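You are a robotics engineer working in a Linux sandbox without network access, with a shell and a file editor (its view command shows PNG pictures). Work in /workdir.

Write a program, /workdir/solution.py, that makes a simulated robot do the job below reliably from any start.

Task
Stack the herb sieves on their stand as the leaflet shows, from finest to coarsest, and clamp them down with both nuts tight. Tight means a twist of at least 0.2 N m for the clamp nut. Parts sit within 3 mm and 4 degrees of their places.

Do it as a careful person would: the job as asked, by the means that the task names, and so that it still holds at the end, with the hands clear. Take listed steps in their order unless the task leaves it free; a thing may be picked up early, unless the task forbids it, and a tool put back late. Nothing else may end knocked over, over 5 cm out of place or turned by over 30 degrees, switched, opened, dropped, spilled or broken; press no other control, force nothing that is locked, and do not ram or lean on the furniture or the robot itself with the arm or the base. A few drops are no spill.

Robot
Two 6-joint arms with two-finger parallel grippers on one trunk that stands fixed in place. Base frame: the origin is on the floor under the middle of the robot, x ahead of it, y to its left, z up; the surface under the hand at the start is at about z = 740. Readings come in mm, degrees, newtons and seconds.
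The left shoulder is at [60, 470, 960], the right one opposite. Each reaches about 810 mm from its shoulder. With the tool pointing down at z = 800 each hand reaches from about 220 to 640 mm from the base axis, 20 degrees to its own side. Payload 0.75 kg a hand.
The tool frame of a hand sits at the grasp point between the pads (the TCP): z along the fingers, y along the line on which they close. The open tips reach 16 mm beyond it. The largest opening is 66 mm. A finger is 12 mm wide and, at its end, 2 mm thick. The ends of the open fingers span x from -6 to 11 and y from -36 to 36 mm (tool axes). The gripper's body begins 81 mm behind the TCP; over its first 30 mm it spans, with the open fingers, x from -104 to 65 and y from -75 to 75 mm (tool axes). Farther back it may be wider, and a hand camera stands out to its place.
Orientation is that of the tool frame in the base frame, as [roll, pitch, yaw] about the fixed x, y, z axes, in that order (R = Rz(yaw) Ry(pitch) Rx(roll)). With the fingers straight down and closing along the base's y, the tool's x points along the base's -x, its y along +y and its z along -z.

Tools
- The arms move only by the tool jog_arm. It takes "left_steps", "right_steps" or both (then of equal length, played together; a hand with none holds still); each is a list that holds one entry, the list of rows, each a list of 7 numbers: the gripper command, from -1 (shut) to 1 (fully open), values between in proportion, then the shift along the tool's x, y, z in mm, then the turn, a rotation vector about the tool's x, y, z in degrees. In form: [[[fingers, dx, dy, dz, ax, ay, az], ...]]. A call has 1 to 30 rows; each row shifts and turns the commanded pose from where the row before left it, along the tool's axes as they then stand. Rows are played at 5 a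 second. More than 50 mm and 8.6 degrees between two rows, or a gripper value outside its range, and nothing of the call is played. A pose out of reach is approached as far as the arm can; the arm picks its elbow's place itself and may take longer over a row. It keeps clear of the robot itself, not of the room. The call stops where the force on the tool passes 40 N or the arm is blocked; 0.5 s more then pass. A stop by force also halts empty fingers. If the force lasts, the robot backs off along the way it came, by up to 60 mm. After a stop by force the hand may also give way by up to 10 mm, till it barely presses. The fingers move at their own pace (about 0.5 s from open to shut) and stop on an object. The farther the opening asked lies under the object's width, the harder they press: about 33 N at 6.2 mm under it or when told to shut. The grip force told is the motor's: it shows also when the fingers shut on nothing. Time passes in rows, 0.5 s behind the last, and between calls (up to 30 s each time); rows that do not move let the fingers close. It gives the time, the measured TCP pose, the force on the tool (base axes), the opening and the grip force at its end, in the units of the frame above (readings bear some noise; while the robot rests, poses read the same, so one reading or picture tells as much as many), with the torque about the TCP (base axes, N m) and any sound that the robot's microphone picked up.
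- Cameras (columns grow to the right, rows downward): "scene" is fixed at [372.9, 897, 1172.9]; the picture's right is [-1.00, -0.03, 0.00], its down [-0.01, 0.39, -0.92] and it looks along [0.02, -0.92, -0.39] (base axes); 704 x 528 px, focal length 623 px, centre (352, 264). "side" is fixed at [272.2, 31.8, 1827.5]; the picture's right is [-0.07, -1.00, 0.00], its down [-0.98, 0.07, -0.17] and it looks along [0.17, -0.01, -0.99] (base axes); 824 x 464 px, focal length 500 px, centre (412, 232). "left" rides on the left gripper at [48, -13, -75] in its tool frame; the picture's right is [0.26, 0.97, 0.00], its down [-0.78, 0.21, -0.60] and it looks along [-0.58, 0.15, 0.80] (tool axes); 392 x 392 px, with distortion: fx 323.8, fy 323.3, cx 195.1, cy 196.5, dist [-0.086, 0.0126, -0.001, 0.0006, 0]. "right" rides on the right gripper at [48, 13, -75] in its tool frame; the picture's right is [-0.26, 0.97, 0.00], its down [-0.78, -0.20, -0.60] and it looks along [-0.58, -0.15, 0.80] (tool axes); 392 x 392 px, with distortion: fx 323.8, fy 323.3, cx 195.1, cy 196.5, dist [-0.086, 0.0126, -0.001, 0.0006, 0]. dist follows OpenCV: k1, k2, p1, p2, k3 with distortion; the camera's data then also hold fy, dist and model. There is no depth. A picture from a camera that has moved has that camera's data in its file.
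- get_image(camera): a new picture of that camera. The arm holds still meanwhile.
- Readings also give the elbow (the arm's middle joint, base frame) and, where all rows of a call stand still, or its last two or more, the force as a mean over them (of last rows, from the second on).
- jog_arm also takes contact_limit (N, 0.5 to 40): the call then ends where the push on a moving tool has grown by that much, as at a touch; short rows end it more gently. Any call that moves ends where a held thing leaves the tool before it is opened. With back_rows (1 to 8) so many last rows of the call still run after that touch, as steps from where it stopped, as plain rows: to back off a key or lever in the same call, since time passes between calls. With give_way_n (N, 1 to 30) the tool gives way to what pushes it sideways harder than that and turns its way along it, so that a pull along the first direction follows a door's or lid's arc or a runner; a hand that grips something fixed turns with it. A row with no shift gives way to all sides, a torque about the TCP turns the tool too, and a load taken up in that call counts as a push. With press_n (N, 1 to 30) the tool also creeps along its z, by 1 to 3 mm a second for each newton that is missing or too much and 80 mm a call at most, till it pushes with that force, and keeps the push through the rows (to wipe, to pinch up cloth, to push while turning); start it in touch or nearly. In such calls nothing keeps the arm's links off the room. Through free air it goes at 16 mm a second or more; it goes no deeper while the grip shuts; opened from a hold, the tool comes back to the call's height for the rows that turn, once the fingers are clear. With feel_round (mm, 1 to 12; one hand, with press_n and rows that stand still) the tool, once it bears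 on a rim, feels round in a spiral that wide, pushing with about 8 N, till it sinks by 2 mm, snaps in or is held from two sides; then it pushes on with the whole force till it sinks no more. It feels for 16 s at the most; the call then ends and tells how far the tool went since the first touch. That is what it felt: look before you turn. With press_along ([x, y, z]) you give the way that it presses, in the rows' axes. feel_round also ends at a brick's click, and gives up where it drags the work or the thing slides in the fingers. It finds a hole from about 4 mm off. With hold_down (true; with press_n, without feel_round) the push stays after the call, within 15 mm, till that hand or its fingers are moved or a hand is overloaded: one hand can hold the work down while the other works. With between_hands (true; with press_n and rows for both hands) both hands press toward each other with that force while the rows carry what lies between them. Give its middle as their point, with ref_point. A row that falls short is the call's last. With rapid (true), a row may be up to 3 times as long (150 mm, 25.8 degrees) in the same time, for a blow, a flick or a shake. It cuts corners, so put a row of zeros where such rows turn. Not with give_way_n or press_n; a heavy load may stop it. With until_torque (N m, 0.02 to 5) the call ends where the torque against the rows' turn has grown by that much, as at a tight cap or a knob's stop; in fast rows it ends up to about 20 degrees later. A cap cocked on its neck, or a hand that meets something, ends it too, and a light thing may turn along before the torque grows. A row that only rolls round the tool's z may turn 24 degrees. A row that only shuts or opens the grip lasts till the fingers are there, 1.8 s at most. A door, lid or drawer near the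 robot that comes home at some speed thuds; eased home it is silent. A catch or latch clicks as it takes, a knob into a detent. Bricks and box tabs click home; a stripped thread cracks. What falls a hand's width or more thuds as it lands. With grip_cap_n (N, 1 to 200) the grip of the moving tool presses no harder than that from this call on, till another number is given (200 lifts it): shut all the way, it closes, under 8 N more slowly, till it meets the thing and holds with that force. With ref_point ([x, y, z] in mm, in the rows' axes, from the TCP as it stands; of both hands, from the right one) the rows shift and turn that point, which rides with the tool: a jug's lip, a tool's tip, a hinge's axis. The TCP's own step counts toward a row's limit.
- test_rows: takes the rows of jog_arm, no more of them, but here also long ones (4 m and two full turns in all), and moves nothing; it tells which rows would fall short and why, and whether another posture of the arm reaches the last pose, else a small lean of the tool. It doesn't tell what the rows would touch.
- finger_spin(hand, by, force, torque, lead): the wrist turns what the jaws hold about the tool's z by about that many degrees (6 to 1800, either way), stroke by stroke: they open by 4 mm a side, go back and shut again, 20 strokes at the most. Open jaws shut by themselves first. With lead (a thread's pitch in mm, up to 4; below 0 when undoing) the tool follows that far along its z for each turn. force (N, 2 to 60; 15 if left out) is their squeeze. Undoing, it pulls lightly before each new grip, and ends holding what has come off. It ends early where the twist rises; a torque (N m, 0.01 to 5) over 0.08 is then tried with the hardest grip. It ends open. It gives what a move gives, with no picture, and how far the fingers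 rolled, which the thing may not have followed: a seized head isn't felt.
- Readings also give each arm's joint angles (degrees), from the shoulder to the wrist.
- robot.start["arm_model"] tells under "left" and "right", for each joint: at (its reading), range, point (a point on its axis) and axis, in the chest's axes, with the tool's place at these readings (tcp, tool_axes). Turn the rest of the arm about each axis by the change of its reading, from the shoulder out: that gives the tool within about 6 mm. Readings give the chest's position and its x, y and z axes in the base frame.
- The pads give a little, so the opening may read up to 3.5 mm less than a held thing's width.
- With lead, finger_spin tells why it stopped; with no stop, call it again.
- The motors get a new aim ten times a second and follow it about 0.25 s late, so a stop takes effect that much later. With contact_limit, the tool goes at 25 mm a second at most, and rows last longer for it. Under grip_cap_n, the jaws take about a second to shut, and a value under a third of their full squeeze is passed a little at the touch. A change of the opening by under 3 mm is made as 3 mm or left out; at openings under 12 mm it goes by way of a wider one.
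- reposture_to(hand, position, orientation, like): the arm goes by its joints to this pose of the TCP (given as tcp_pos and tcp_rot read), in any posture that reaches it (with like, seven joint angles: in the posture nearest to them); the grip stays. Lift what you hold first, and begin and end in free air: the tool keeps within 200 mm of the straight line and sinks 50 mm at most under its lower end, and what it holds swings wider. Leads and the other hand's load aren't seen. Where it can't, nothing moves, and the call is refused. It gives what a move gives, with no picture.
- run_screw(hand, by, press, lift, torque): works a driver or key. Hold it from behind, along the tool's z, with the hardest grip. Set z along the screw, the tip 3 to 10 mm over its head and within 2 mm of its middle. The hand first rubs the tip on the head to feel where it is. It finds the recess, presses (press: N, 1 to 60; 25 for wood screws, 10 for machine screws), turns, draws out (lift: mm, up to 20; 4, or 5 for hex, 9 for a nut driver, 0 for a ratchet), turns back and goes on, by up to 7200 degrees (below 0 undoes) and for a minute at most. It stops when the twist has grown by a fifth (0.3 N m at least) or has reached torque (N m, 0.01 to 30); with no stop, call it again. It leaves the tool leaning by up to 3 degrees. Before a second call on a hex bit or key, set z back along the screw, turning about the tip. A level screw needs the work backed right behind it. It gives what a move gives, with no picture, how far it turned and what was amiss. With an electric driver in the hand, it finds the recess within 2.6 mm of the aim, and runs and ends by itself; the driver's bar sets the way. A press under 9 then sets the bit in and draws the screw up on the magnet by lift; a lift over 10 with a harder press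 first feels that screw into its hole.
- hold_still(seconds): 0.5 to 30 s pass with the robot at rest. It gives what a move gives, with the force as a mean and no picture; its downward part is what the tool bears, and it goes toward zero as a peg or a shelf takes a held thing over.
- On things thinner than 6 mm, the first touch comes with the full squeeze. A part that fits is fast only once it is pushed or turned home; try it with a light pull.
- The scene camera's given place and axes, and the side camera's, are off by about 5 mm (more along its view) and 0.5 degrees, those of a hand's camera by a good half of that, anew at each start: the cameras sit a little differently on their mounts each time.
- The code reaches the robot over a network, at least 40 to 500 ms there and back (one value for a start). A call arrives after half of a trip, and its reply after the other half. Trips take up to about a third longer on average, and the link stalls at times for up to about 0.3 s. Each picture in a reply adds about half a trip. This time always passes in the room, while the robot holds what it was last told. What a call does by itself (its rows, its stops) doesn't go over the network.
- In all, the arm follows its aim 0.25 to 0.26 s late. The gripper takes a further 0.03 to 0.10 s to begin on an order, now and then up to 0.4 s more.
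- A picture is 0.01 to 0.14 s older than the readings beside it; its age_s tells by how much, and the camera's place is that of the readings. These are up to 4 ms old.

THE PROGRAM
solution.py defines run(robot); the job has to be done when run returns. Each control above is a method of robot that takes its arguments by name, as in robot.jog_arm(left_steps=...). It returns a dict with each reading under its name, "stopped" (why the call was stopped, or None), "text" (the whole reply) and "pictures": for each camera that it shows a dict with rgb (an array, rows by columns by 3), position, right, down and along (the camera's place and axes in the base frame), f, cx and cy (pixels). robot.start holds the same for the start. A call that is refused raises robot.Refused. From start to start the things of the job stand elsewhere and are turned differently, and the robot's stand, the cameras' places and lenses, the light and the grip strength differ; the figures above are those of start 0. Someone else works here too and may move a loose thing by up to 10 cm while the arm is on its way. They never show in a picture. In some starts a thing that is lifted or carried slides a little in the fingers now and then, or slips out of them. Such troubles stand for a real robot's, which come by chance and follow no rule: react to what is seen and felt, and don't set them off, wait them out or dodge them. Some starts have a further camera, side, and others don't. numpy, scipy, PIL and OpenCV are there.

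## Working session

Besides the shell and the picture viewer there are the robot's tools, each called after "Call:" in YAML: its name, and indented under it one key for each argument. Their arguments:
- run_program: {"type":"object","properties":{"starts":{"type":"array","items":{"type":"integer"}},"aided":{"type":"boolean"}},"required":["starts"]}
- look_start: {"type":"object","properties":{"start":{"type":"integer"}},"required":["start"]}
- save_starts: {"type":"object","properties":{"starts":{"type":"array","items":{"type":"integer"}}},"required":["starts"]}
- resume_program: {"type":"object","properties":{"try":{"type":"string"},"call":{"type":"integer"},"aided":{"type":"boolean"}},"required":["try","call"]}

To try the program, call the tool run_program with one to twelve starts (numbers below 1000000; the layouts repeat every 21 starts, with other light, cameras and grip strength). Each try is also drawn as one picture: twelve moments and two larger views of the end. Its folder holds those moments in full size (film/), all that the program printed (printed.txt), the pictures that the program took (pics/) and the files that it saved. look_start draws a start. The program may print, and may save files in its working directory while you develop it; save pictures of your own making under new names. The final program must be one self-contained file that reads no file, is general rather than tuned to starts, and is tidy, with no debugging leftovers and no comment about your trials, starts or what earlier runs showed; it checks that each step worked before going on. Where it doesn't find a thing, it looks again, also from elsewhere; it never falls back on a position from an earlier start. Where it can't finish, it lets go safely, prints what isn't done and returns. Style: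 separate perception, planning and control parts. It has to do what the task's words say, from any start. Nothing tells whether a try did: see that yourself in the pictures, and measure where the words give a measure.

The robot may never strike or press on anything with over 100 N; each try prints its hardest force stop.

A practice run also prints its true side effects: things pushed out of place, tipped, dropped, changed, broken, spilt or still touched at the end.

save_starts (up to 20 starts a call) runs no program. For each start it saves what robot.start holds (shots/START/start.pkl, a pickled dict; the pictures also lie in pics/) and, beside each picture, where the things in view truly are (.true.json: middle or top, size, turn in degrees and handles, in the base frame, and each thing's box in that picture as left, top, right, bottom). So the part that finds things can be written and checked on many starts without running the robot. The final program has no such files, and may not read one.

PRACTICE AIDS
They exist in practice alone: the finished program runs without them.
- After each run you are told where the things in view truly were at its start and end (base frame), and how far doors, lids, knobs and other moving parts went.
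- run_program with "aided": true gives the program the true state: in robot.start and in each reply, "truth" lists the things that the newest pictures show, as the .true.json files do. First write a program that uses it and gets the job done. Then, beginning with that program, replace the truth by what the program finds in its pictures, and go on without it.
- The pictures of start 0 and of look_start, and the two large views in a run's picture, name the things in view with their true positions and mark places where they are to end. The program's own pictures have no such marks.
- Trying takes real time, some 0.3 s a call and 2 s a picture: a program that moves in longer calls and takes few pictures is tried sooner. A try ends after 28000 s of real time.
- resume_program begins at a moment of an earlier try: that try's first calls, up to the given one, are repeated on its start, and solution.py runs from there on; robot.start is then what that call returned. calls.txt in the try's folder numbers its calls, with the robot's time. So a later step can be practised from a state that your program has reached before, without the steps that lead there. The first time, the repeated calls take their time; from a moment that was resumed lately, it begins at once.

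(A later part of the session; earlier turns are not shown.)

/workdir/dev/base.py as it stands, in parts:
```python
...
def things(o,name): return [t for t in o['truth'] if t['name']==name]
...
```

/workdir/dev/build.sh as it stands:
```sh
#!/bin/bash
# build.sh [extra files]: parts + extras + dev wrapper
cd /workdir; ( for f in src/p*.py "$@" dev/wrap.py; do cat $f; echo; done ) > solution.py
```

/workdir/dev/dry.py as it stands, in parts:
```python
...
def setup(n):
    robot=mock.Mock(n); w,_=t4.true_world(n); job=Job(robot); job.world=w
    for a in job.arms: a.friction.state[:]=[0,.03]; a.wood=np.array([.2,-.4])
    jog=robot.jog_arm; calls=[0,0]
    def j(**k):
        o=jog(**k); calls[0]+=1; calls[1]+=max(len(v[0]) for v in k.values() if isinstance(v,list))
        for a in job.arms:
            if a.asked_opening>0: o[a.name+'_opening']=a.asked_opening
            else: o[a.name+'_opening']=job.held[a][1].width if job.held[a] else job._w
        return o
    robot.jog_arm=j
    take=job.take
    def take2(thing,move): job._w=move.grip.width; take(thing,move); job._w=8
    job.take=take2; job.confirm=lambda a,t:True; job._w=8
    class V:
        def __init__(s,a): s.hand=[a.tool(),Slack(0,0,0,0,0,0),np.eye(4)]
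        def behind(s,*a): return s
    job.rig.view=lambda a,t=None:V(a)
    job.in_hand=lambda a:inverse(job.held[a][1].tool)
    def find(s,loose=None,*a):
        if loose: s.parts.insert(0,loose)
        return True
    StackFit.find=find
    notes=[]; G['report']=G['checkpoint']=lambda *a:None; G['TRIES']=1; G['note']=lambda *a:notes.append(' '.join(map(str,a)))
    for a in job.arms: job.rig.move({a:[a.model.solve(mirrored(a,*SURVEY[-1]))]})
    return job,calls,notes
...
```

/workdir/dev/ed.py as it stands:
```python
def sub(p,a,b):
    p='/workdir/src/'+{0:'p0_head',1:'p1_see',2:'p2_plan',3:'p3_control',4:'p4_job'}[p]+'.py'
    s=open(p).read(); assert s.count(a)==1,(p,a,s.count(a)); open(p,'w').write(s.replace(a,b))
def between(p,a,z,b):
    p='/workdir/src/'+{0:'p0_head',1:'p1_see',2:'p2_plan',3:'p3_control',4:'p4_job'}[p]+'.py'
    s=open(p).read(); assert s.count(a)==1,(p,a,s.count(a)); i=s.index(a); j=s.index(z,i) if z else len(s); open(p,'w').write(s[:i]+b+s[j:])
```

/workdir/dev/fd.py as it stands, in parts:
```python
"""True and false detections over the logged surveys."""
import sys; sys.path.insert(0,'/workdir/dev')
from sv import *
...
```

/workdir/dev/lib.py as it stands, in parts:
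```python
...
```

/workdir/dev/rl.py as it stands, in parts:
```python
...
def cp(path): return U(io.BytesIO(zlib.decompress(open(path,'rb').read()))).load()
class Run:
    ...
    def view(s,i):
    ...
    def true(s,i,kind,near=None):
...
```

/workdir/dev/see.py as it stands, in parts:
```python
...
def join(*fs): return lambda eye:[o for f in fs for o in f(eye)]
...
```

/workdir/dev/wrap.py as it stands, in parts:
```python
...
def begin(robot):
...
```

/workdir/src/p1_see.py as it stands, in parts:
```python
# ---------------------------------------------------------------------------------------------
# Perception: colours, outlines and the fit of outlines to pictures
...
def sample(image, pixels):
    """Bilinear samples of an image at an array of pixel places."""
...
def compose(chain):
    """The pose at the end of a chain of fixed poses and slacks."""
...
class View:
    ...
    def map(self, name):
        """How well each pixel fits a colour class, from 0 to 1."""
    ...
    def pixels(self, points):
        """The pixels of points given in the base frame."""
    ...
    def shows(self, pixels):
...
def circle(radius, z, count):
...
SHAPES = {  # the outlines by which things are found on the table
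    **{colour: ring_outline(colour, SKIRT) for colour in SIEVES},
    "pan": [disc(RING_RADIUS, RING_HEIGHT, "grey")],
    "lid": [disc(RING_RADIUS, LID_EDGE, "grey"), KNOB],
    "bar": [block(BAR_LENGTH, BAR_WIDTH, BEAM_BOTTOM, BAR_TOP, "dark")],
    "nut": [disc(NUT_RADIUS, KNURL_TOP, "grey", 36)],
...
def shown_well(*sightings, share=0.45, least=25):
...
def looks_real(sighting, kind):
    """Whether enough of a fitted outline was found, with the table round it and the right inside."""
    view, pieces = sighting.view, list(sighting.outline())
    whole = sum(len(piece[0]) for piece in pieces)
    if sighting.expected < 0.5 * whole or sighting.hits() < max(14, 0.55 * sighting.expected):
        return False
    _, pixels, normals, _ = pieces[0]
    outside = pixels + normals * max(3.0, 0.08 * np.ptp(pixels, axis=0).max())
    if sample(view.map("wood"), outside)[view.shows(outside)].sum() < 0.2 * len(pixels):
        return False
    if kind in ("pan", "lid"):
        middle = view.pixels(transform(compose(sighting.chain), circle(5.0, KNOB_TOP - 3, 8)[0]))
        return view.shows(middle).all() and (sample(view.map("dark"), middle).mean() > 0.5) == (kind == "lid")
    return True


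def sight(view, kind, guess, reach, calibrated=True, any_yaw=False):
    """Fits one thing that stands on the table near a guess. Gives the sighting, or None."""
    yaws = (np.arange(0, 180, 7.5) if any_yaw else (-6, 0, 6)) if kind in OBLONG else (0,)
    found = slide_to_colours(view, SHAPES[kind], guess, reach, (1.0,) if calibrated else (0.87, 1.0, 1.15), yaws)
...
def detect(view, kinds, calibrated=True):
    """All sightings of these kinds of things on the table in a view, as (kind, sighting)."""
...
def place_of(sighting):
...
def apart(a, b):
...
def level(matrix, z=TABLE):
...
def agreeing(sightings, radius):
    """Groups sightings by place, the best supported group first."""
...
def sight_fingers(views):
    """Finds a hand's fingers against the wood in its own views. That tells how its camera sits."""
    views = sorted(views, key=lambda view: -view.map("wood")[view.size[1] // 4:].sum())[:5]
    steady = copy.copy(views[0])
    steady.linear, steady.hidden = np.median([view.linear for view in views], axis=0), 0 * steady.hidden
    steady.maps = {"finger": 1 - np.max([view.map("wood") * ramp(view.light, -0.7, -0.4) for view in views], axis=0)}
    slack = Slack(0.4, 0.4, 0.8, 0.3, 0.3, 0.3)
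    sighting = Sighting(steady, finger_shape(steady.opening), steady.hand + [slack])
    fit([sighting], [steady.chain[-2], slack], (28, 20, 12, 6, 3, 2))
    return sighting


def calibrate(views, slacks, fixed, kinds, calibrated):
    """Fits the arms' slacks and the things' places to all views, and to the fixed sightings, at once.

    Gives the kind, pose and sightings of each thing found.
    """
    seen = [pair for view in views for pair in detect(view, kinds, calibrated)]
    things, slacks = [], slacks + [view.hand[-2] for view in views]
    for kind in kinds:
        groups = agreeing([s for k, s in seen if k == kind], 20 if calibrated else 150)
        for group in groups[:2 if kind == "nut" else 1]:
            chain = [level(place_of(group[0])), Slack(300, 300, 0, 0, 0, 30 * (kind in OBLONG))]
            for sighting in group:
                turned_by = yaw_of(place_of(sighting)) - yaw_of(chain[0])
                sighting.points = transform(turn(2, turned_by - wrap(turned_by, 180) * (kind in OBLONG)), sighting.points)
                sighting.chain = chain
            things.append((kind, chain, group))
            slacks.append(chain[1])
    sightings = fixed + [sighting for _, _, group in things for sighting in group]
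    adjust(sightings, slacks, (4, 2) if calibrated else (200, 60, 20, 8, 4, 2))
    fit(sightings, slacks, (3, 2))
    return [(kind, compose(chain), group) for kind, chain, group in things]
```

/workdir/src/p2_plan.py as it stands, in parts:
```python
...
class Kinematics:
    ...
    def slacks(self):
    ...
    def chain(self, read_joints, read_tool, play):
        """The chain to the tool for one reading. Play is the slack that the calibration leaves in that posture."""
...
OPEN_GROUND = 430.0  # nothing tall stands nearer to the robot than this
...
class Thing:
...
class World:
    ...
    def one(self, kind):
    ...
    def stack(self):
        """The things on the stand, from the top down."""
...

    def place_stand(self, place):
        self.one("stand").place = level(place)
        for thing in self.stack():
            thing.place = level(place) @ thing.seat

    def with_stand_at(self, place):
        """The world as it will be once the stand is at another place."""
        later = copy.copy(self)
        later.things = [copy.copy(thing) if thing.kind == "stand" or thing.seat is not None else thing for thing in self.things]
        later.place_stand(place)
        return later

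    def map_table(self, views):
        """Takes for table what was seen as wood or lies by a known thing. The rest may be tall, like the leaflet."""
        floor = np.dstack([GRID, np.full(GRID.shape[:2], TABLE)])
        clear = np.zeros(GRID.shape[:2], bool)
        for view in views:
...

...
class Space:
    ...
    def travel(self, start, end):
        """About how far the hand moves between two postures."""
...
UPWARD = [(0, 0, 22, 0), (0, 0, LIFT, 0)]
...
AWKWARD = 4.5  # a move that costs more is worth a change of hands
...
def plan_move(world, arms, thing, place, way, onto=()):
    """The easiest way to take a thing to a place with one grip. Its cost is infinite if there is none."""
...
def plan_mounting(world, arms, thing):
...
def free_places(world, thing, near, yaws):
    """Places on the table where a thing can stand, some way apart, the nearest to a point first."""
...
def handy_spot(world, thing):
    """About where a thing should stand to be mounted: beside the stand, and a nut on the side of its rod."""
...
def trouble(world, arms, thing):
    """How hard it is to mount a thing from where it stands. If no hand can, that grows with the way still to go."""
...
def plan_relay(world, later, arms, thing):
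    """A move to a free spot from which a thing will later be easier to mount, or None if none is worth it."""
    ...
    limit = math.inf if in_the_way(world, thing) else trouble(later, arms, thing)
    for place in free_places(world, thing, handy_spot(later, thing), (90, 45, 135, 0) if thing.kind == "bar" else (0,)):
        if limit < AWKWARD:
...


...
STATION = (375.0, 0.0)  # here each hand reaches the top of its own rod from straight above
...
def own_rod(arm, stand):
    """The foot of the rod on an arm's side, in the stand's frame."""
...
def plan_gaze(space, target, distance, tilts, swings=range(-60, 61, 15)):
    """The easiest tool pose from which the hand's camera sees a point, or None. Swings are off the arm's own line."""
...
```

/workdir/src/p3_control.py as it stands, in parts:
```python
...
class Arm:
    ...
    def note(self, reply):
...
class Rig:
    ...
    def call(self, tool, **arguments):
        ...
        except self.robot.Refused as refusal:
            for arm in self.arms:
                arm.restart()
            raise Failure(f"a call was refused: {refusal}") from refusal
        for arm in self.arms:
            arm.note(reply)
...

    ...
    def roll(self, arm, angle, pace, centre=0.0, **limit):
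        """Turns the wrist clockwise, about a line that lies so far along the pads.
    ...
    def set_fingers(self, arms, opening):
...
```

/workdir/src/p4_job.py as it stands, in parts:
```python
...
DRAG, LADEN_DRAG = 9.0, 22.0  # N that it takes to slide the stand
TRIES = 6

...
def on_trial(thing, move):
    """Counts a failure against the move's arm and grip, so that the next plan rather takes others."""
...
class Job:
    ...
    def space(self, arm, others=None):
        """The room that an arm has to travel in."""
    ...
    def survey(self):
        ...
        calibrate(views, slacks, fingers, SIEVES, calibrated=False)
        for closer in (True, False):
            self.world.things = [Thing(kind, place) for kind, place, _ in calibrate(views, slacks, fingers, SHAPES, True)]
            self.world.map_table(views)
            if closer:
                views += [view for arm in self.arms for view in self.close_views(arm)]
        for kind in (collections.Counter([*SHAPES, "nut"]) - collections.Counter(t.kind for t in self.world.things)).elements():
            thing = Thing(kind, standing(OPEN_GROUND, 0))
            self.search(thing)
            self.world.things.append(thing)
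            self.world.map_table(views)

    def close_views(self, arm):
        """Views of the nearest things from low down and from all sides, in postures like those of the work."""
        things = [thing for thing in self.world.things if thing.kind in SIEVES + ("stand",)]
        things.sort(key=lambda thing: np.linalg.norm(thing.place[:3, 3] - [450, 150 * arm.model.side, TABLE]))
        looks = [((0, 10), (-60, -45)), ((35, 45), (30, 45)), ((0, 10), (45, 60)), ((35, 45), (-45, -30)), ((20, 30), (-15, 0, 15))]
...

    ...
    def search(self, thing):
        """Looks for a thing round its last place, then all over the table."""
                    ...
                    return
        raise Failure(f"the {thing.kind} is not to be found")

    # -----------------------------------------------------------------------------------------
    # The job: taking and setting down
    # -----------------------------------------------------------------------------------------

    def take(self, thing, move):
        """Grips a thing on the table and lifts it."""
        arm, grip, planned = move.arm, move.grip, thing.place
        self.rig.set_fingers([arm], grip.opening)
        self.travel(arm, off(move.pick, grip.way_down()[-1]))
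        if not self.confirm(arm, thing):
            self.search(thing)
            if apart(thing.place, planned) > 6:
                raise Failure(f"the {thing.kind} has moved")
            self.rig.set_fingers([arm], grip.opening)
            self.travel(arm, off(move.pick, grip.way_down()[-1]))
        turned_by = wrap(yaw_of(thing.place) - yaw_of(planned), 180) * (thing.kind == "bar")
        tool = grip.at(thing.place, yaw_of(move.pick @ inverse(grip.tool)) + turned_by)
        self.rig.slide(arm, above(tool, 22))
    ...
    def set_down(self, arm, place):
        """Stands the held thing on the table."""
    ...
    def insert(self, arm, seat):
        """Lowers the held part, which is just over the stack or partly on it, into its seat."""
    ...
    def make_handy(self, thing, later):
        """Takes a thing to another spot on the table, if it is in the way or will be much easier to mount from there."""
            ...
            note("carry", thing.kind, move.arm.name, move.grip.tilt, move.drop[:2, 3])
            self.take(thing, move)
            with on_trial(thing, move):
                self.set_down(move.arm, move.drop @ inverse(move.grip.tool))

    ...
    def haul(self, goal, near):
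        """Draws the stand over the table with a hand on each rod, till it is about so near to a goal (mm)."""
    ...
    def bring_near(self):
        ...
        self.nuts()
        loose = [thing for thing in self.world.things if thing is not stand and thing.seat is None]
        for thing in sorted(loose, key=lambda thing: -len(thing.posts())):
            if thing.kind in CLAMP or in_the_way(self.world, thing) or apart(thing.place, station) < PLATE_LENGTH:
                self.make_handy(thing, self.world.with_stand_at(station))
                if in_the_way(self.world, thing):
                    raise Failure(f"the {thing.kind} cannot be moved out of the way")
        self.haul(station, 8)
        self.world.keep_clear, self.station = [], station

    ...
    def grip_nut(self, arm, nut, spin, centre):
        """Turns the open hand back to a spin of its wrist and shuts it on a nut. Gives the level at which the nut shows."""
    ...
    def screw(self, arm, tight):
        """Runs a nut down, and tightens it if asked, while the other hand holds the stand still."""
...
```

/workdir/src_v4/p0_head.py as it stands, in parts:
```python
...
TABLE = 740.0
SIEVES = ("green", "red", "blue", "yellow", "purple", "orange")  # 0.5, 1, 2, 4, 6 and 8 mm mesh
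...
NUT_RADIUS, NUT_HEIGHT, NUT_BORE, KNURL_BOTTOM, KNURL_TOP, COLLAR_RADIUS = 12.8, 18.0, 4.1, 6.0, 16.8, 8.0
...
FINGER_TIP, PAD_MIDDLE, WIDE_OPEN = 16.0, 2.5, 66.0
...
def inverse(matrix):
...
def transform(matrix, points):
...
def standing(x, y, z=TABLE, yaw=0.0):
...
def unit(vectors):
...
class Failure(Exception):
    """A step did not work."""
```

```bash
cd /workdir; cat > /tmp/e.py <<'E'
import sys; sys.path.insert(0,'/workdir/dev')
from ed import *
sub(1,'''        return view.shows(middle).all() and (sample(view.map("dark"), middle).mean() > 0.5) == (kind == "lid")
    return True
''','''        return view.shows(middle).all() and (sample(view.map("dark"), middle).mean() > 0.5) == (kind == "lid")
    if kind == "nut":  # unlike a patch of mesh, it has an even face round a darker hole
        face, hole = (view.pixels(transform(compose(sighting.chain), circle(radius, NUT_HEIGHT, 24)[0])) for radius in (8.5, 0))
        light = sample(view.light, face)
        return sample(view.map("grey"), face).mean() > 0.8 and sample(view.light, hole)[0] < light.mean() - light.std() - 0.06
    return True
''')
sub(1,'''    Gives the kind, pose and sightings of each thing found.
''','''    Gives the kind and pose of each thing found, and by how many sightings it beats any other place for it.
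''')
sub(1,'''    things, slacks = [], slacks + [view.hand[-2] for view in views]
    for kind in kinds:
        groups = agreeing([s for k, s in seen if k == kind], 20 if calibrated else 150)
        for group in groups[:2 if kind == "nut" else 1]:
''','''    things, sightings, slacks = [], list(fixed), slacks + [view.hand[-2] for view in views]
    for kind in kinds:
        groups, count = agreeing([s for k, s in seen if k == kind], 20 if calibrated else 150), 1 + (kind == "nut")
        for group in groups[:count]:
''')
sub(1,'''            things.append((kind, chain, group))
            slacks.append(chain[1])
    sightings = fixed + [sighting for _, _, group in things for sighting in group]
''','''            things.append((kind, chain, len(group) - max(map(len, groups[count:]), default=0)))
            sightings += group
            slacks.append(chain[1])
''')
sub(1,'''    return [(kind, compose(chain), group) for kind, chain, group in things]''','''    return [(kind, compose(chain), lead) for kind, chain, lead in things]''')
sub(1,'''(28, 20, 12, 6, 3, 2))
    return sighting
''','''(28, 20, 12, 6, 3, 2))
    if not shown_well(sighting):
        raise Failure("a hand's camera does not show its fingers")
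    return sighting
''')
between(4,'''        for closer in (True, False):''','''    def close_views''','''        for closer in (True, False):
            found = calibrate(views, slacks, fingers, SHAPES, calibrated=True)
            self.world.things = [Thing(kind, place) for kind, place, _ in found]
            self.world.map_table(views)
            if closer:
                views += [view for arm in self.arms for view in self.close_views(arm)]
        doubtful = [thing for thing, (_, _, lead) in zip(self.world.things, found) if lead < 3]
        missing = collections.Counter([*SHAPES, "nut"]) - collections.Counter(kind for kind, _, _ in found)
        for thing in doubtful + [Thing(kind, standing(OPEN_GROUND, 0)) for kind in missing.elements()]:
            note("doubt", thing.kind, thing.place[:2, 3])
            self.search(thing)
            self.world.things += [thing] * (thing not in doubtful)
            self.world.map_table(views)

''')
sub(4,'''        raise Failure(f"the {thing.kind} is not to be found")
''','''        raise Failure(f"the {thing.kind} is not to be found")

    def check_clear(self, arm, place):
        """Looks at a place on the table that is about to be used, in case someone has moved a thing there."""
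        self.rig.set_fingers([arm], WIDE_OPEN)
        tool = plan_gaze(self.space(arm), place[:3, 3] * [1, 1, 0] + [0, 0, TABLE], 340, (0, 15, 30))
        if tool is None:
            return
        self.travel(arm, tool)
        loose = self.world.loose()
        for kind, sighting in detect(self.rig.view(arm), sorted({thing.kind for thing in loose})):
            thing = min((thing for thing in loose if thing.kind == kind), key=lambda thing: apart(thing.place, place_of(sighting)))
            before = thing.place
            if 15 < apart(before, place_of(sighting)) < 140:
                note("doubt", thing.kind, thing.place[:2, 3], place_of(sighting)[:2, 3])
                self.search(thing)
                if apart(thing.place, before) > 15:
                    raise Failure(f"the {thing.kind} has moved")
''')
sub(4,'''            self.take(thing, move)
            with on_trial(thing, move):
                self.set_down(''','''            self.check_clear(move.arm, move.drop)
            self.take(thing, move)
            with on_trial(thing, move):
                self.set_down(''')
sub(4,'''        loose = [thing for thing in self.world.things if thing is not stand and thing.seat is None]
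        for thing in sorted(loose, key''','''        for thing in sorted(self.world.loose(), key''')
sub(4,'''        self.haul(station, 8)
''','''        for arm in self.arms:
            self.check_clear(arm, between(station, stand.place, 0.25) @ own_rod(arm, station))
        self.haul(station, 8)
''')
sub(4,'TRIES = 6','TRIES = 8')
sub(2,'''    def place_stand(self, place):''','''    def loose(self):
        """The parts that are not on the stand yet."""
        return [thing for thing in self.things if thing.kind != "stand" and thing.seat is None]

    def place_stand(self, place):''')
between(2,'''    for place in free_places(world, thing, handy_spot(later''','''# ------''','''    for near in (handy_spot(later, thing), STATION):  # about the middle it can change hands
        for place in free_places(world, thing, near, (90, 45, 135, 0) if thing.kind == "bar" else (0,)):
            if limit < AWKWARD:
                break
            thing.place = place
            onward = trouble(later, arms, thing) + 1
            thing.place = here
            move = plan_move(world, arms, thing, place, UPWARD) if onward < limit else None
            if move and move.cost + onward < limit:
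                best, limit = move, move.cost + onward
        if limit < 4 * AWKWARD:
            break
    return best


''')
E
python3 /tmp/e.py; cat > /tmp/t.py <<'E'
import sys; sys.path.insert(0,'/workdir/dev')
from rl import *
import time
np.set_printoptions(precision=0)
job=cp(sorted(glob.glob('/workdir/runs/035_start24/cp*.bin'))[-1]); w=job.world
nuts=job.nuts(); L=nuts[job.arms[0]]
for p in [(284,-270),(500,-300),(600,-100),(500,0),(280,20)]:
    L.place=standing(*p); print(p,end=' ')
    for _ in range(3):
        t=time.process_time(); m=plan_relay(w,w,job.arms,L)
        if m is None: break
        L.place=level(m.drop@inverse(m.grip.tool)); print(m.arm.name,m.grip.tilt,L.place[:2,3],round(time.process_time()-t),end=' ')
    print(plan_mounting(w,job.arms,L).cost)
E
OMP_NUM_THREADS=1 python3 /tmp/t.py
```

```text
(284, -270) right 35 [290. 160.] 3 1.5523678338475257
(500, -300) right 35 [290. 160.] 6 1.5523678338475257
(600, -100) right 35 [290. 160.] 4 1.5523678338475257
(500, 0) left 35 [400. 200.] 0 1.3394707374964012
(280, 20) inf
```

```bash
cd /workdir; cat > /tmp/e.py <<'E'
import sys; sys.path.insert(0,'/workdir/dev')
from ed import *
between(2,'    def with_stand_at(self, place):','    def map_table','''    def with_stand_at(self, place, ready_for=None):
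        """The world as it will be with the stand at another place, and maybe stacked up to where one part goes."""
        later = copy.copy(self)
        later.things = [thing if thing is ready_for else copy.copy(thing) for thing in self.things]
        for thing in later.loose():
            if ready_for and thing.aim[2, 3] < ready_for.aim[2, 3]:
                thing.seat = thing.aim
        later.place_stand(place)
        return later

''')
sub(4,'self.make_handy(thing, self.world.with_stand_at(station))','self.make_handy(thing, self.world.with_stand_at(station, thing))')
E
python3 /tmp/e.py; sed -i "s/    notes=\[\]; G\['report'\]/    G['detect']=lambda *a:[]; notes=[]; G['report']/" dev/dry.py; export OMP_NUM_THREADS=1; (python3 dev/dry.py all 0 1 2 3 4 5 6 7 8 9 10 > /tmp/d1.txt 2>&1 &  python3 dev/dry.py all 11 12 13 14 15 16 17 18 19 20 > /tmp/d2.txt 2>&1; wait); cut -c1-330 /tmp/d1.txt /tmp/d2.txt
```

```text
0 [406, 2823] carry bar left 0 [410. 180.]; carry lid right 0 [ 400. -200.]; green left 41 1
1 [407, 2867] carry bar right 0 [ 430. -200.]; carry green left 0 [439. 237.]; yellow left 46 1
2 [446, 3101] carry bar left 0 [430. 240.]; carry pan right 0 [ 420. -232.]; carry orange left 0 [412. 341.]; carry nut left 41 [ 328. -148.]
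3 [404, 2810] carry bar left 0 [400. 200.]; carry pan right 0 [ 417. -178.]
4 [405, 2815] carry bar right 0 [ 470. -210.]; carry green left 0 [420. 232.]
5 [445, 3173] carry bar right 41 [ 585. -585.]; carry green right 0 [ 344. -203.]; carry purple left 35 [ 330. -138.]; carry nut left 10 [400. 198.]
6 [432, 3062] carry bar right 0 [ 340. -240.]; carry green right 20 [ 513. -338.]; carry purple right 0 [ 320. -383.]; carry nut left 46 [492. 144.]; pan right 41 -1; yellow left 41 1
7 [388, 2698] carry bar right 0 [ 400. -200.]
8 [408, 2818] carry bar right 0 [ 360. -180.]; carry nut left 0 [440. 200.]; green left 46 1
9 [411, 2819] carry green left 0 [373. 163.]; carry nut right 0 [ 400. -200.]; purple left 51 1
10 [416, 2919] carry bar right 0 [ 400. -200.]; carry green left 10 [507. 234.]; carry nut left 0 [420. 260.]; purple left 46 1
11 [404, 2844] carry bar left 0 [360. 200.]; carry orange right 0 [ 401. -231.]
12 [441, 3091] carry blue left 0 [492. 316.]; carry purple right 20 [ 437. -206.]; carry orange left 0 [584. 318.]; carry nut left 46 [ 311. -126.]
13 [403, 2834] carry bar left 10 [632. 470.]; carry orange right 0 [ 371. -222.]
14 [409, 2862] carry bar left 20 [402. 200.]; carry green left 0 [405. 314.]; purple left 46 1
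15 [406, 2811] carry orange left 0 [345. 151.]; carry nut left 28 [460. 269.]; green left 41 1
16 [387, 2711] carry green left 0 [333. 194.]; purple left 46 1; bar left 41 0
17 [404, 2822] carry bar left 10 [642. 450.]; carry orange left 0 [432. 346.]
18 [422, 2938] carry yellow left 0 [353. 183.]; carry orange right 0 [ 420. -232.]; carry nut right 20 [ 342. -161.]; green left 41 1; blue right 41 -1; purple left 41 1
19 [402, 2795] carry bar right 0 [ 400. -200.]; carry orange left 0 [374. 182.]
20 [406, 2807] carry bar left 20 [522. 250.]; carry nut left 0 [370. 200.]
```

```bash
cd /workdir; dev/build.sh; python3 -m pyflakes solution.py 2>/dev/null | head
```

```text
(no output)
```

Call:
run_program:
  starts: [24,26,44,46]
  aided: true

```text
start 24: the program ran to its end; ended at 1399 s after 811 calls; force stops 0; side effects: none; picture: runs/036_start24/film.png
truly, at the start (base frame, mm): catch pan middle [268.0, -20.0, 753.0], turned 38.0 degrees; green sieve middle [448.0, 277.0, 753.0], turned -3.0 degrees; red sieve middle [406.0, 509.0, 753.0], turned 54.0 degrees; blue sieve middle [427.0, -260.0, 753.0], turned 122.0 degrees; yellow sieve middle [600.0, 322.0, 753.0], turned 144.0 degrees; purple sieve middle [577.0, 193.0, 753.0], turned 126.0 degrees; orange sieve middle [558.0, -143.0, 753.0], turned 123.0 degrees; sieve lid middle [583.0, -400.0, 753.0], turned -37.0 degrees; clamp bar middle [411.0, 57.0, 755.0], turned -103.0 degrees; clamp nut middle [372.0, 287.0, 749.0], turned 84.0 degrees; clamp nut middle [284.0, -270.0, 749.0], turned 71.0 degrees; sieve stand middle [520.0, 30.0, 847.0], turned -90.0 degrees
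truly, at the end (base frame, mm): catch pan middle [514.0, 28.0, 772.0], turned 130.0 degrees; green sieve middle [515.0, 29.0, 791.0], turned -41.0 degrees; red sieve middle [515.0, 29.0, 810.0], turned -41.0 degrees; blue sieve middle [514.0, 29.0, 829.0], turned -178.0 degrees; yellow sieve middle [514.0, 29.0, 848.0], turned 74.0 degrees; purple sieve middle [514.0, 28.0, 867.0], turned 80.0 degrees; orange sieve middle [514.0, 27.0, 886.0], turned 148.0 degrees; sieve lid middle [513.0, 27.0, 905.0], turned 25.0 degrees; clamp bar middle [514.0, 28.0, 917.0], turned -91.0 degrees; clamp nut middle [514.0, 92.0, 942.0], turned -42.0 degrees; clamp nut middle [513.0, -36.0, 942.0], turned 171.0 degrees
The sieves are stacked and clamped.
calls 811 pics 244 cpu 196

start 26: the program ran to its end; ended at 1475 s after 917 calls; force stops 0; side effects: none; picture: runs/036_start26/film.png
truly, at the start (base frame, mm): catch pan middle [405.0, -459.0, 753.0], turned -168.0 degrees; green sieve middle [387.0, -208.0, 753.0], turned -124.0 degrees; red sieve middle [446.0, 274.0, 753.0], turned -72.0 degrees; blue sieve middle [620.0, -418.0, 753.0], turned 175.0 degrees; yellow sieve middle [479.0, 121.0, 753.0], turned 179.0 degrees; purple sieve middle [536.0, -8.0, 753.0], turned -114.0 degrees; orange sieve middle [360.0, -335.0, 753.0], turned 150.0 degrees; sieve lid middle [493.0, -578.0, 753.0], turned -89.0 degrees; clamp bar middle [653.0, -165.0, 755.0], turned -103.0 degrees; clamp nut middle [386.0, 4.0, 749.0], turned -66.0 degrees; clamp nut middle [618.0, -292.0, 749.0], turned -114.0 degrees; sieve stand middle [520.0, -170.0, 847.0], turned -90.0 degrees; leaflet middle [805.0, -326.0, 873.0], turned -88.0 degrees
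truly, at the end (base frame, mm): catch pan middle [509.0, -161.0, 772.0], turned -76.0 degrees; green sieve middle [509.0, -161.0, 791.0], turned -73.0 degrees; red sieve middle [509.0, -161.0, 810.0], turned -163.0 degrees; blue sieve middle [510.0, -161.0, 829.0], turned -117.0 degrees; yellow sieve middle [510.0, -161.0, 848.0], turned 177.0 degrees; purple sieve middle [511.0, -161.0, 867.0], turned 50.0 degrees; orange sieve middle [511.0, -161.0, 886.0], turned -127.0 degrees; sieve lid middle [511.0, -161.0, 905.0], turned -13.0 degrees; clamp bar middle [509.0, -161.0, 917.0], turned -87.0 degrees; clamp nut middle [505.0, -96.0, 942.0], turned 137.0 degrees; clamp nut middle [512.0, -224.0, 942.0], turned -53.0 degrees; sieve stand middle [509.0, -160.0, 847.0], turned -87.0 degrees; tall tripod middle [535.0, 665.0, 789.0], turned -90.0 degrees
The sieves are stacked and clamped.
calls 917 pics 258 cpu 209

start 44: the program ran to its end; ended at 1559 s after 899 calls; force stops 0; side effects: none; picture: runs/036_start44/film.png
truly, at the start (base frame, mm): catch pan middle [324.0, -124.0, 753.0], turned -150.0 degrees; green sieve middle [320.0, 238.0, 753.0], turned 168.0 degrees; red sieve middle [412.0, 426.0, 753.0], turned 42.0 degrees; blue sieve middle [434.0, -393.0, 753.0], turned 66.0 degrees; yellow sieve middle [641.0, 330.0, 753.0], turned -109.0 degrees; purple sieve middle [674.0, 194.0, 753.0], turned -169.0 degrees; orange sieve middle [321.0, 56.0, 753.0], turned 58.0 degrees; sieve lid middle [591.0, -227.0, 753.0], turned 108.0 degrees; clamp bar middle [420.0, 71.0, 755.0], turned -88.0 degrees; clamp nut middle [523.0, 320.0, 749.0], turned -60.0 degrees; clamp nut middle [610.0, 84.0, 749.0], turned 88.0 degrees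; sieve stand middle [520.0, 80.0, 847.0], turned -90.0 degrees
truly, at the end (base frame, mm): catch pan middle [509.0, 72.0, 772.0], turned -111.0 degrees; green sieve middle [508.0, 72.0, 791.0], turned 96.0 degrees; red sieve middle [508.0, 72.0, 810.0], turned -21.0 degrees; blue sieve middle [509.0, 72.0, 829.0], turned 147.0 degrees; yellow sieve middle [509.0, 72.0, 848.0], turned -137.0 degrees; purple sieve middle [510.0, 72.0, 867.0], turned -160.0 degrees; orange sieve middle [510.0, 72.0, 886.0], turned 24.0 degrees; sieve lid middle [510.0, 73.0, 905.0], turned 145.0 degrees; clamp bar middle [510.0, 72.0, 917.0], turned -89.0 degrees; clamp nut middle [508.0, 136.0, 942.0], turned 175.0 degrees; clamp nut middle [510.0, 8.0, 942.0], turned 121.0 degrees
The sieves are stacked and clamped.
calls 899 pics 249 cpu 211

start 46: the program ran to its end; ended at 1563 s after 884 calls; force stops 0; side effects: none; picture: runs/036_start46/film.png
truly, at the start (base frame, mm): catch pan middle [392.0, -332.0, 753.0], turned 104.0 degrees; green sieve middle [328.0, 108.0, 753.0], turned 91.0 degrees; red sieve middle [472.0, 303.0, 753.0], turned 167.0 degrees; blue sieve middle [658.0, -319.0, 753.0], turned 37.0 degrees; yellow sieve middle [567.0, 466.0, 753.0], turned -156.0 degrees; purple sieve middle [697.0, 202.0, 753.0], turned 13.0 degrees; orange sieve middle [385.0, -181.0, 753.0], turned 7.0 degrees; sieve lid middle [609.0, -168.0, 753.0], turned 68.0 degrees; clamp bar middle [377.0, -43.0, 755.0], turned 138.0 degrees; clamp nut middle [559.0, 245.0, 749.0], turned 82.0 degrees; clamp nut middle [527.0, -324.0, 749.0], turned -99.0 degrees; sieve stand middle [570.0, 30.0, 847.0], turned -90.0 degrees
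truly, at the end (base frame, mm): catch pan middle [561.0, 26.0, 772.0], turned 171.0 degrees; green sieve middle [562.0, 26.0, 791.0], turned 52.0 degrees; red sieve middle [561.0, 26.0, 810.0], turned 100.0 degrees; blue sieve middle [561.0, 27.0, 829.0], turned 55.0 degrees; yellow sieve middle [560.0, 27.0, 848.0], turned 114.0 degrees; purple sieve middle [561.0, 26.0, 867.0], turned 18.0 degrees; orange sieve middle [560.0, 27.0, 886.0], turned 28.0 degrees; sieve lid middle [560.0, 27.0, 905.0], turned 108.0 degrees; clamp bar middle [561.0, 27.0, 917.0], turned 90.0 degrees; clamp nut middle [560.0, 90.0, 942.0], turned -51.0 degrees; clamp nut middle [560.0, -38.0, 942.0], turned -28.0 degrees
The sieves are stacked and clamped.
calls 884 pics 251 cpu 204
```

```bash
cd /workdir; for r in runs/036*; do echo $r; grep -E "# (doubt|carry|  !|haul)" $r/report.txt | cut -c1-110 | tr '\n' ';'; echo; grep "twist" $r/report.txt | awk '{printf "%s ", ($4=="None"?"None":sprintf("%.2f",$4))}'; echo; done; tail -5 runs/036_start46/printed.txt
```

```text
runs/036_start24
47 # doubt red [405.4 509.9];50 # doubt pan [266.3 -19.1];53 # doubt bar [409.3  58.8];56 # doubt nut [ 281.7 -268.9];59 # carry bar left 0 [400. 200.];78 # carry pan right 0 [ 416.8 -178.5];102 # haul [375.   0.] [(90, 50), (90, 50)];782 # haul [518.5  30.9] [(90, 50), (90, 50)];
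0.33 0.28 0.21 0.41 0.43 0.38 0.47 
runs/036_start26
45 # doubt pan [ 397.8 -463.7];48 # doubt nut [383.9  -1.3];51 # carry bar right 41 [ 585.2 -564.8];72 # carry green right 0 [ 333.8 -202.8];91 # carry purple right 35 [ 497.7 -318.3];115 # carry nut left 10 [399.5 197.9];140 # haul [375.   0.] [(110, 50), (90, 50)];157 # haul [375.   0.] [(90, 50), (90, 50)];871 # haul [ 483.7 -132.9] [(90, 50), (90, 50)];890 # haul [ 516.5 -176.2] [(110, 50), (75, 55)];
0.36 0.45 0.48 0.52 
runs/036_start44
50 # carry bar left 0 [400. 200.];69 # carry orange left 0 [421.6 341. ];87 # carry pan right 0 [ 420.9 -231.5];114 # haul [375.   0.] [(90, 50), (90, 50)];559 # carry nut left 35 [ 309.4 -158.9];869 # haul [514.1  82.7] [(90, 50), (90, 50)];
0.15 0.15 0.27 0.28 0.34 0.36 0.16 0.03 0.39 0.41 
runs/036_start46
47 # carry bar right 0 [ 470. -200.];69 # carry green left 0 [419.7 232.3];93 # haul [375.   0.] [(90, 50), (90, 50)];854 # haul [577.2  32.9] [(90, 50), (90, 50)];
0.24 0.26 0.37 0.32 0.32 0.32 0.41 
The sieves are stacked and clamped.
calls 884 pics 251 cpu 204
```

View /workdir/runs/036_start26/film.png

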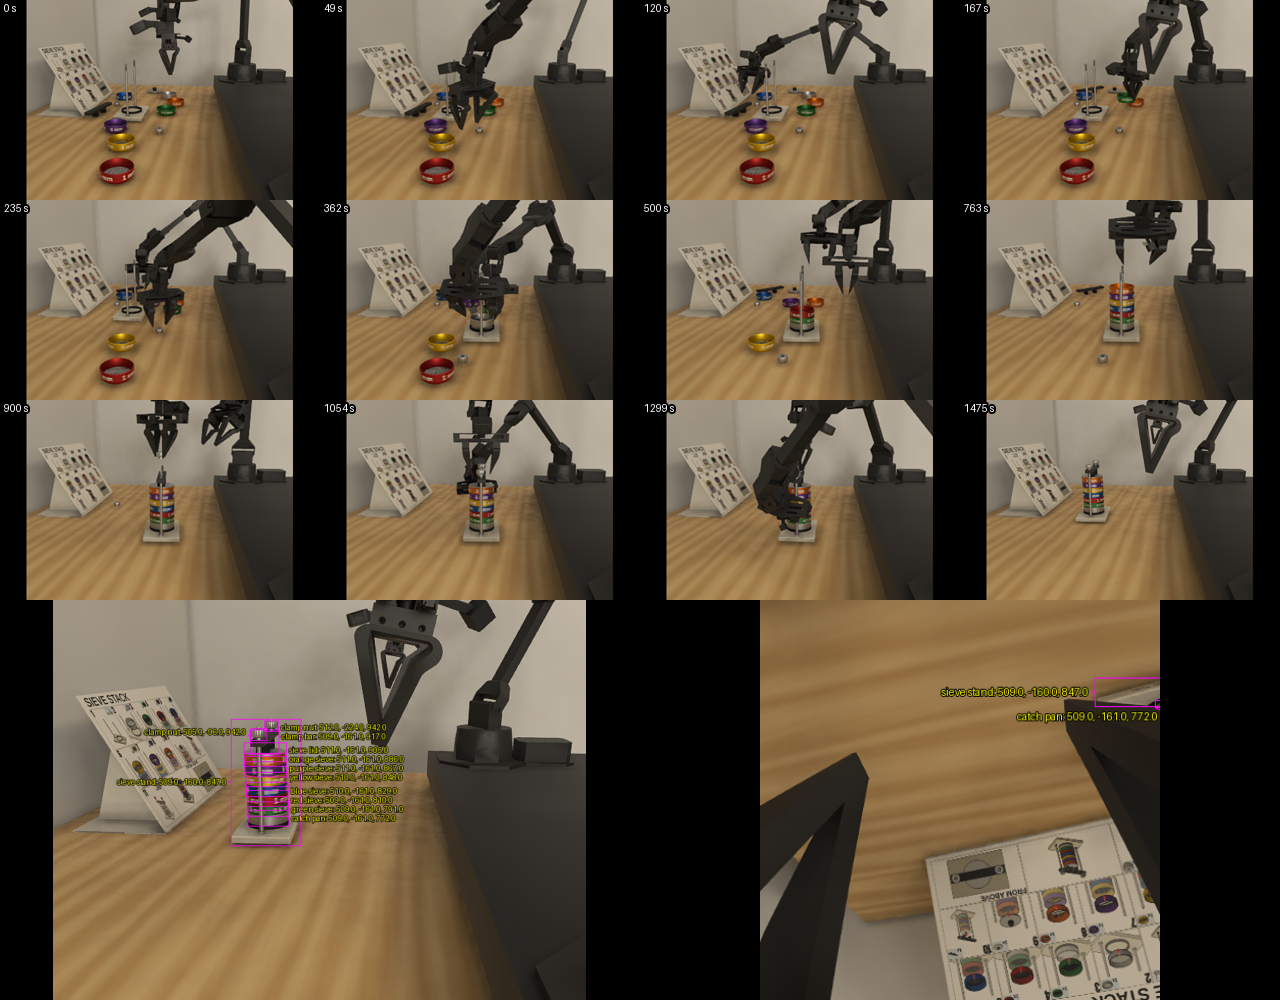

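```bash
cd /workdir; cat > /tmp/c.py <<'E'
import sys; sys.path.insert(0,'/workdir/dev')
from rl import *
cols={}
for d in sorted(glob.glob('/workdir/runs/*'),reverse=True):
    run=os.path.basename(d); lay=int(run.split('start')[1])%21
    if lay in cols or int(run[:3])<14: continue
    fs=[sorted(glob.glob(f'{d}/r*_confirm_{c}.jpg')) for c in SIEVES]
    if all(fs): cols[lay]=np.vstack([cv2.imread(f[-1])[230:330,330:402] for f in fs])
print(sorted(cols)); cv2.imwrite('/tmp/v.png',np.hstack([cols[k] for k in sorted(cols)]))
E
python3 /tmp/c.py
```

```text
[0, 1, 2, 3, 4, 5, 6, 7, 8, 9, 10, 11, 12, 13, 14, 15, 16, 17, 18, 19, 20]
```

View /tmp/v.png

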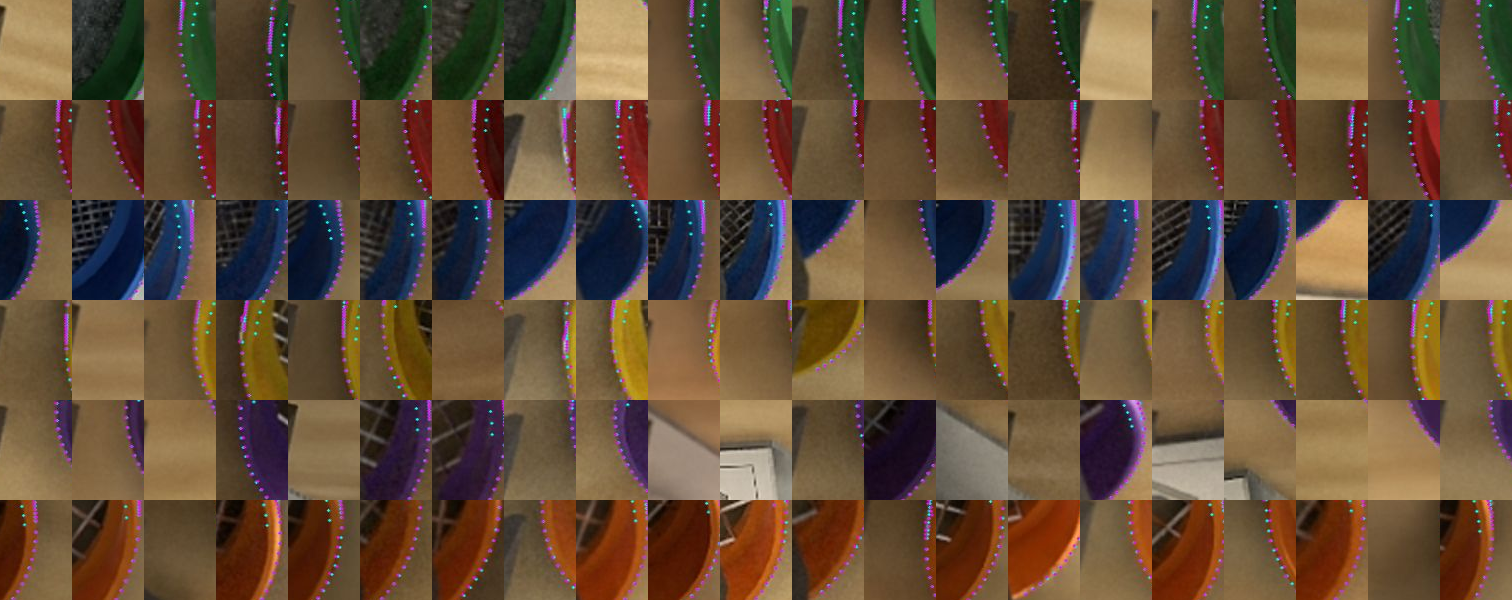

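```bash
cd /workdir; cat > /tmp/c.py <<'E'
import sys; sys.path.insert(0,'/workdir/dev')
from rl import *
cols={}
for d in sorted(glob.glob('/workdir/runs/*'),reverse=True):
    run=os.path.basename(d); lay=int(run.split('start')[1])%21
    if lay in cols or int(run[:3])<14: continue
    fs=[sorted(glob.glob(f'{d}/r*_confirm_{c}.jpg')) for c in SIEVES]
    if not all(fs): continue
    r=Run(run); ims=[]
    for c,f in zip(SIEVES,fs):
        i=int(os.path.basename(f[-1])[1:5]); v=r.view(i); t=np.array(r.true(i,c)['centre'],float); t[2]=TABLE+3
        S=detect(v,[c]); t[:2]=place_of(S[0][1])[:2,3] if S else t[:2]
        e=compose(v.chain)[:3,3]; t[:2]+=unit((t-e)[:2])*12
        g=np.stack(np.meshgrid(*[np.linspace(-14,14,70)]*2,[0]),-1)[:,:,0]+t
        im=sample(v.rgb,v.pixels(g))[...,::-1]; ims.append(cv2.copyMakeBorder(cv2.normalize(im,None,0,255,cv2.NORM_MINMAX),1,1,1,1,cv2.BORDER_CONSTANT,value=(255,255,255)))
    cols[lay]=np.vstack(ims)
cv2.imwrite('/tmp/v.png',np.hstack([cols[k] for k in sorted(cols)]))
E
python3 /tmp/c.py
```

```text
(no output)
```

View /tmp/v.png

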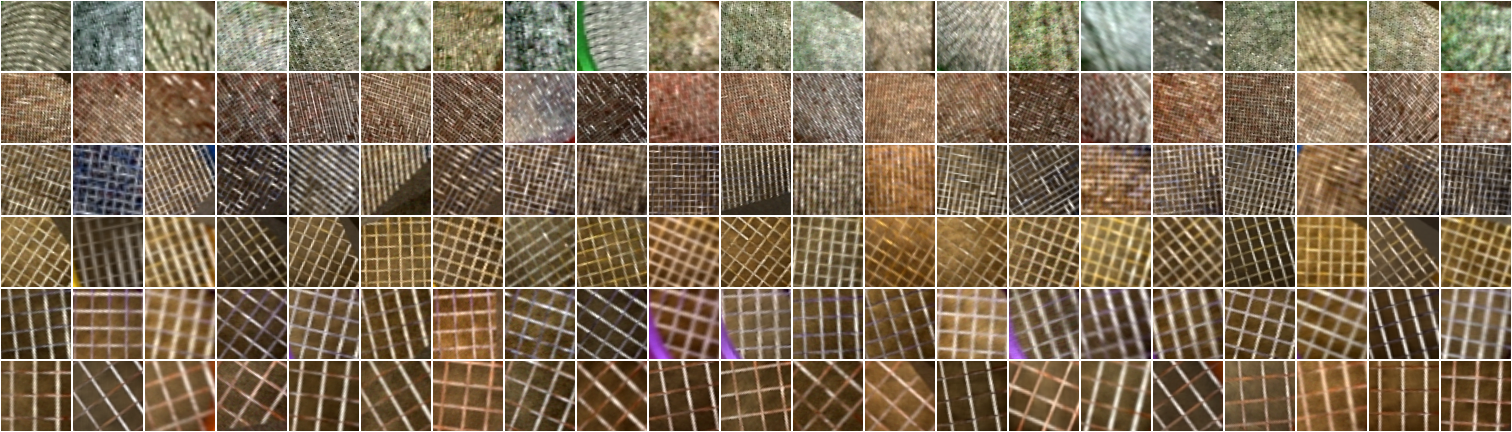

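```bash
cd /workdir; ls runs/036_start46/cp* | tail -4; ls runs/036_start44/cp* | tail -2; cat > dev/q1.py <<'E'
def run(robot):
    job=begin(robot); stand=job.world.one('stand')
    job.haul(standing(*STATION,yaw=90*np.sign(stand.place[1,0])),8)
    def yaw(nut):
        T=[t for t in next(o for _,_,o in robot.log[::-1] if 'truth' in o)['truth'] if t['name']=='clamp nut']
        t=min(T,key=lambda t:np.linalg.norm(t['centre']-nut.place[:3,3])); return t.get('yaw')
    def tighten(arm,nut):
        print(arm.name,'free',[round(job.rig.roll(arm,a,6),2) for a in (-6,-3,3,3,3,3)])
        job.grip_nut(arm,nut,-60,PAD_MIDDLE); out=[]
        for k in range(12):
            t=job.rig.roll(arm,2.5,6,PAD_MIDDLE); out.append(f'{t:.2f}@{yaw(nut)}')
        print(' '.join(out))
    job.tighten=tighten
    for arm in job.arms[::-1]: job.screw(arm,True)
E
dev/resume.sh 036_start46:884 dev/q1.py
```

```text
runs/036_start46/cp0854.bin
runs/036_start46/cp0873.bin
runs/036_start46/cp0882.bin
runs/036_start46/cp0884.bin
runs/036_start44/cp0897.bin
runs/036_start44/cp0899.bin
[(287.0, 402.4, 1013.1)]
166250 solution.py
```

Call:
resume_program:
  try: "036_start46"
  call: 884
  aided: true

```text
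start 46: the program ran to its end; ended at 1753 s after 108 calls; force stops 0; side effects: none; picture: runs/037_start46/film.png
truly, at the start (base frame, mm): catch pan middle [392.0, -332.0, 753.0], turned 104.0 degrees; green sieve middle [328.0, 108.0, 753.0], turned 91.0 degrees; red sieve middle [472.0, 303.0, 753.0], turned 167.0 degrees; blue sieve middle [658.0, -319.0, 753.0], turned 37.0 degrees; yellow sieve middle [567.0, 466.0, 753.0], turned -156.0 degrees; purple sieve middle [697.0, 202.0, 753.0], turned 13.0 degrees; orange sieve middle [385.0, -181.0, 753.0], turned 7.0 degrees; sieve lid middle [609.0, -168.0, 753.0], turned 68.0 degrees; clamp bar middle [377.0, -43.0, 755.0], turned 138.0 degrees; clamp nut middle [559.0, 245.0, 749.0], turned 82.0 degrees; clamp nut middle [527.0, -324.0, 749.0], turned -99.0 degrees; sieve stand middle [570.0, 30.0, 847.0], turned -90.0 degrees
truly, at the end (base frame, mm): catch pan middle [370.0, 1.0, 772.0], turned 166.0 degrees; green sieve middle [371.0, 1.0, 791.0], turned 47.0 degrees; red sieve middle [371.0, 1.0, 810.0], turned 95.0 degrees; blue sieve middle [371.0, 2.0, 829.0], turned 50.0 degrees; yellow sieve middle [370.0, 2.0, 848.0], turned 109.0 degrees; purple sieve middle [370.0, 1.0, 867.0], turned 13.0 degrees; orange sieve middle [370.0, 2.0, 886.0], turned 23.0 degrees; sieve lid middle [370.0, 2.0, 905.0], turned 103.0 degrees; clamp bar middle [371.0, 2.0, 917.0], turned 85.0 degrees; clamp nut middle [375.0, 64.0, 942.0], turned -58.0 degrees; clamp nut middle [364.0, -63.0, 942.0], turned -43.0 degrees; sieve stand middle [370.0, 1.0, 847.0], turned -95.0 degrees
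right free [-0.03, -0.03, 0.03, -0.0, 0.05, 0.02]
0.40@-33.0 0.48@-34.0 0.43@-36.0 0.46@-38.0 0.51@-40.0 0.37@-41.0 0.43@-42.0 0.29@-42.0 0.37@-42.0 0.27@-43.0 0.30@-43.0 0.26@-43.0
left free [-0.02, -0.01, 0.04, 0.01, -0.01, 0.02]
0.32@-56.0 0.38@-57.0 0.34@-57.0 0.34@-57.0 0.27@-58.0 0.25@-58.0 0.19@-58.0 0.17@-58.0 0.12@-58.0 0.10@-58.0 0.07@-58.0 0.20@-58.0
calls 108 pics 10 cpu 8
```

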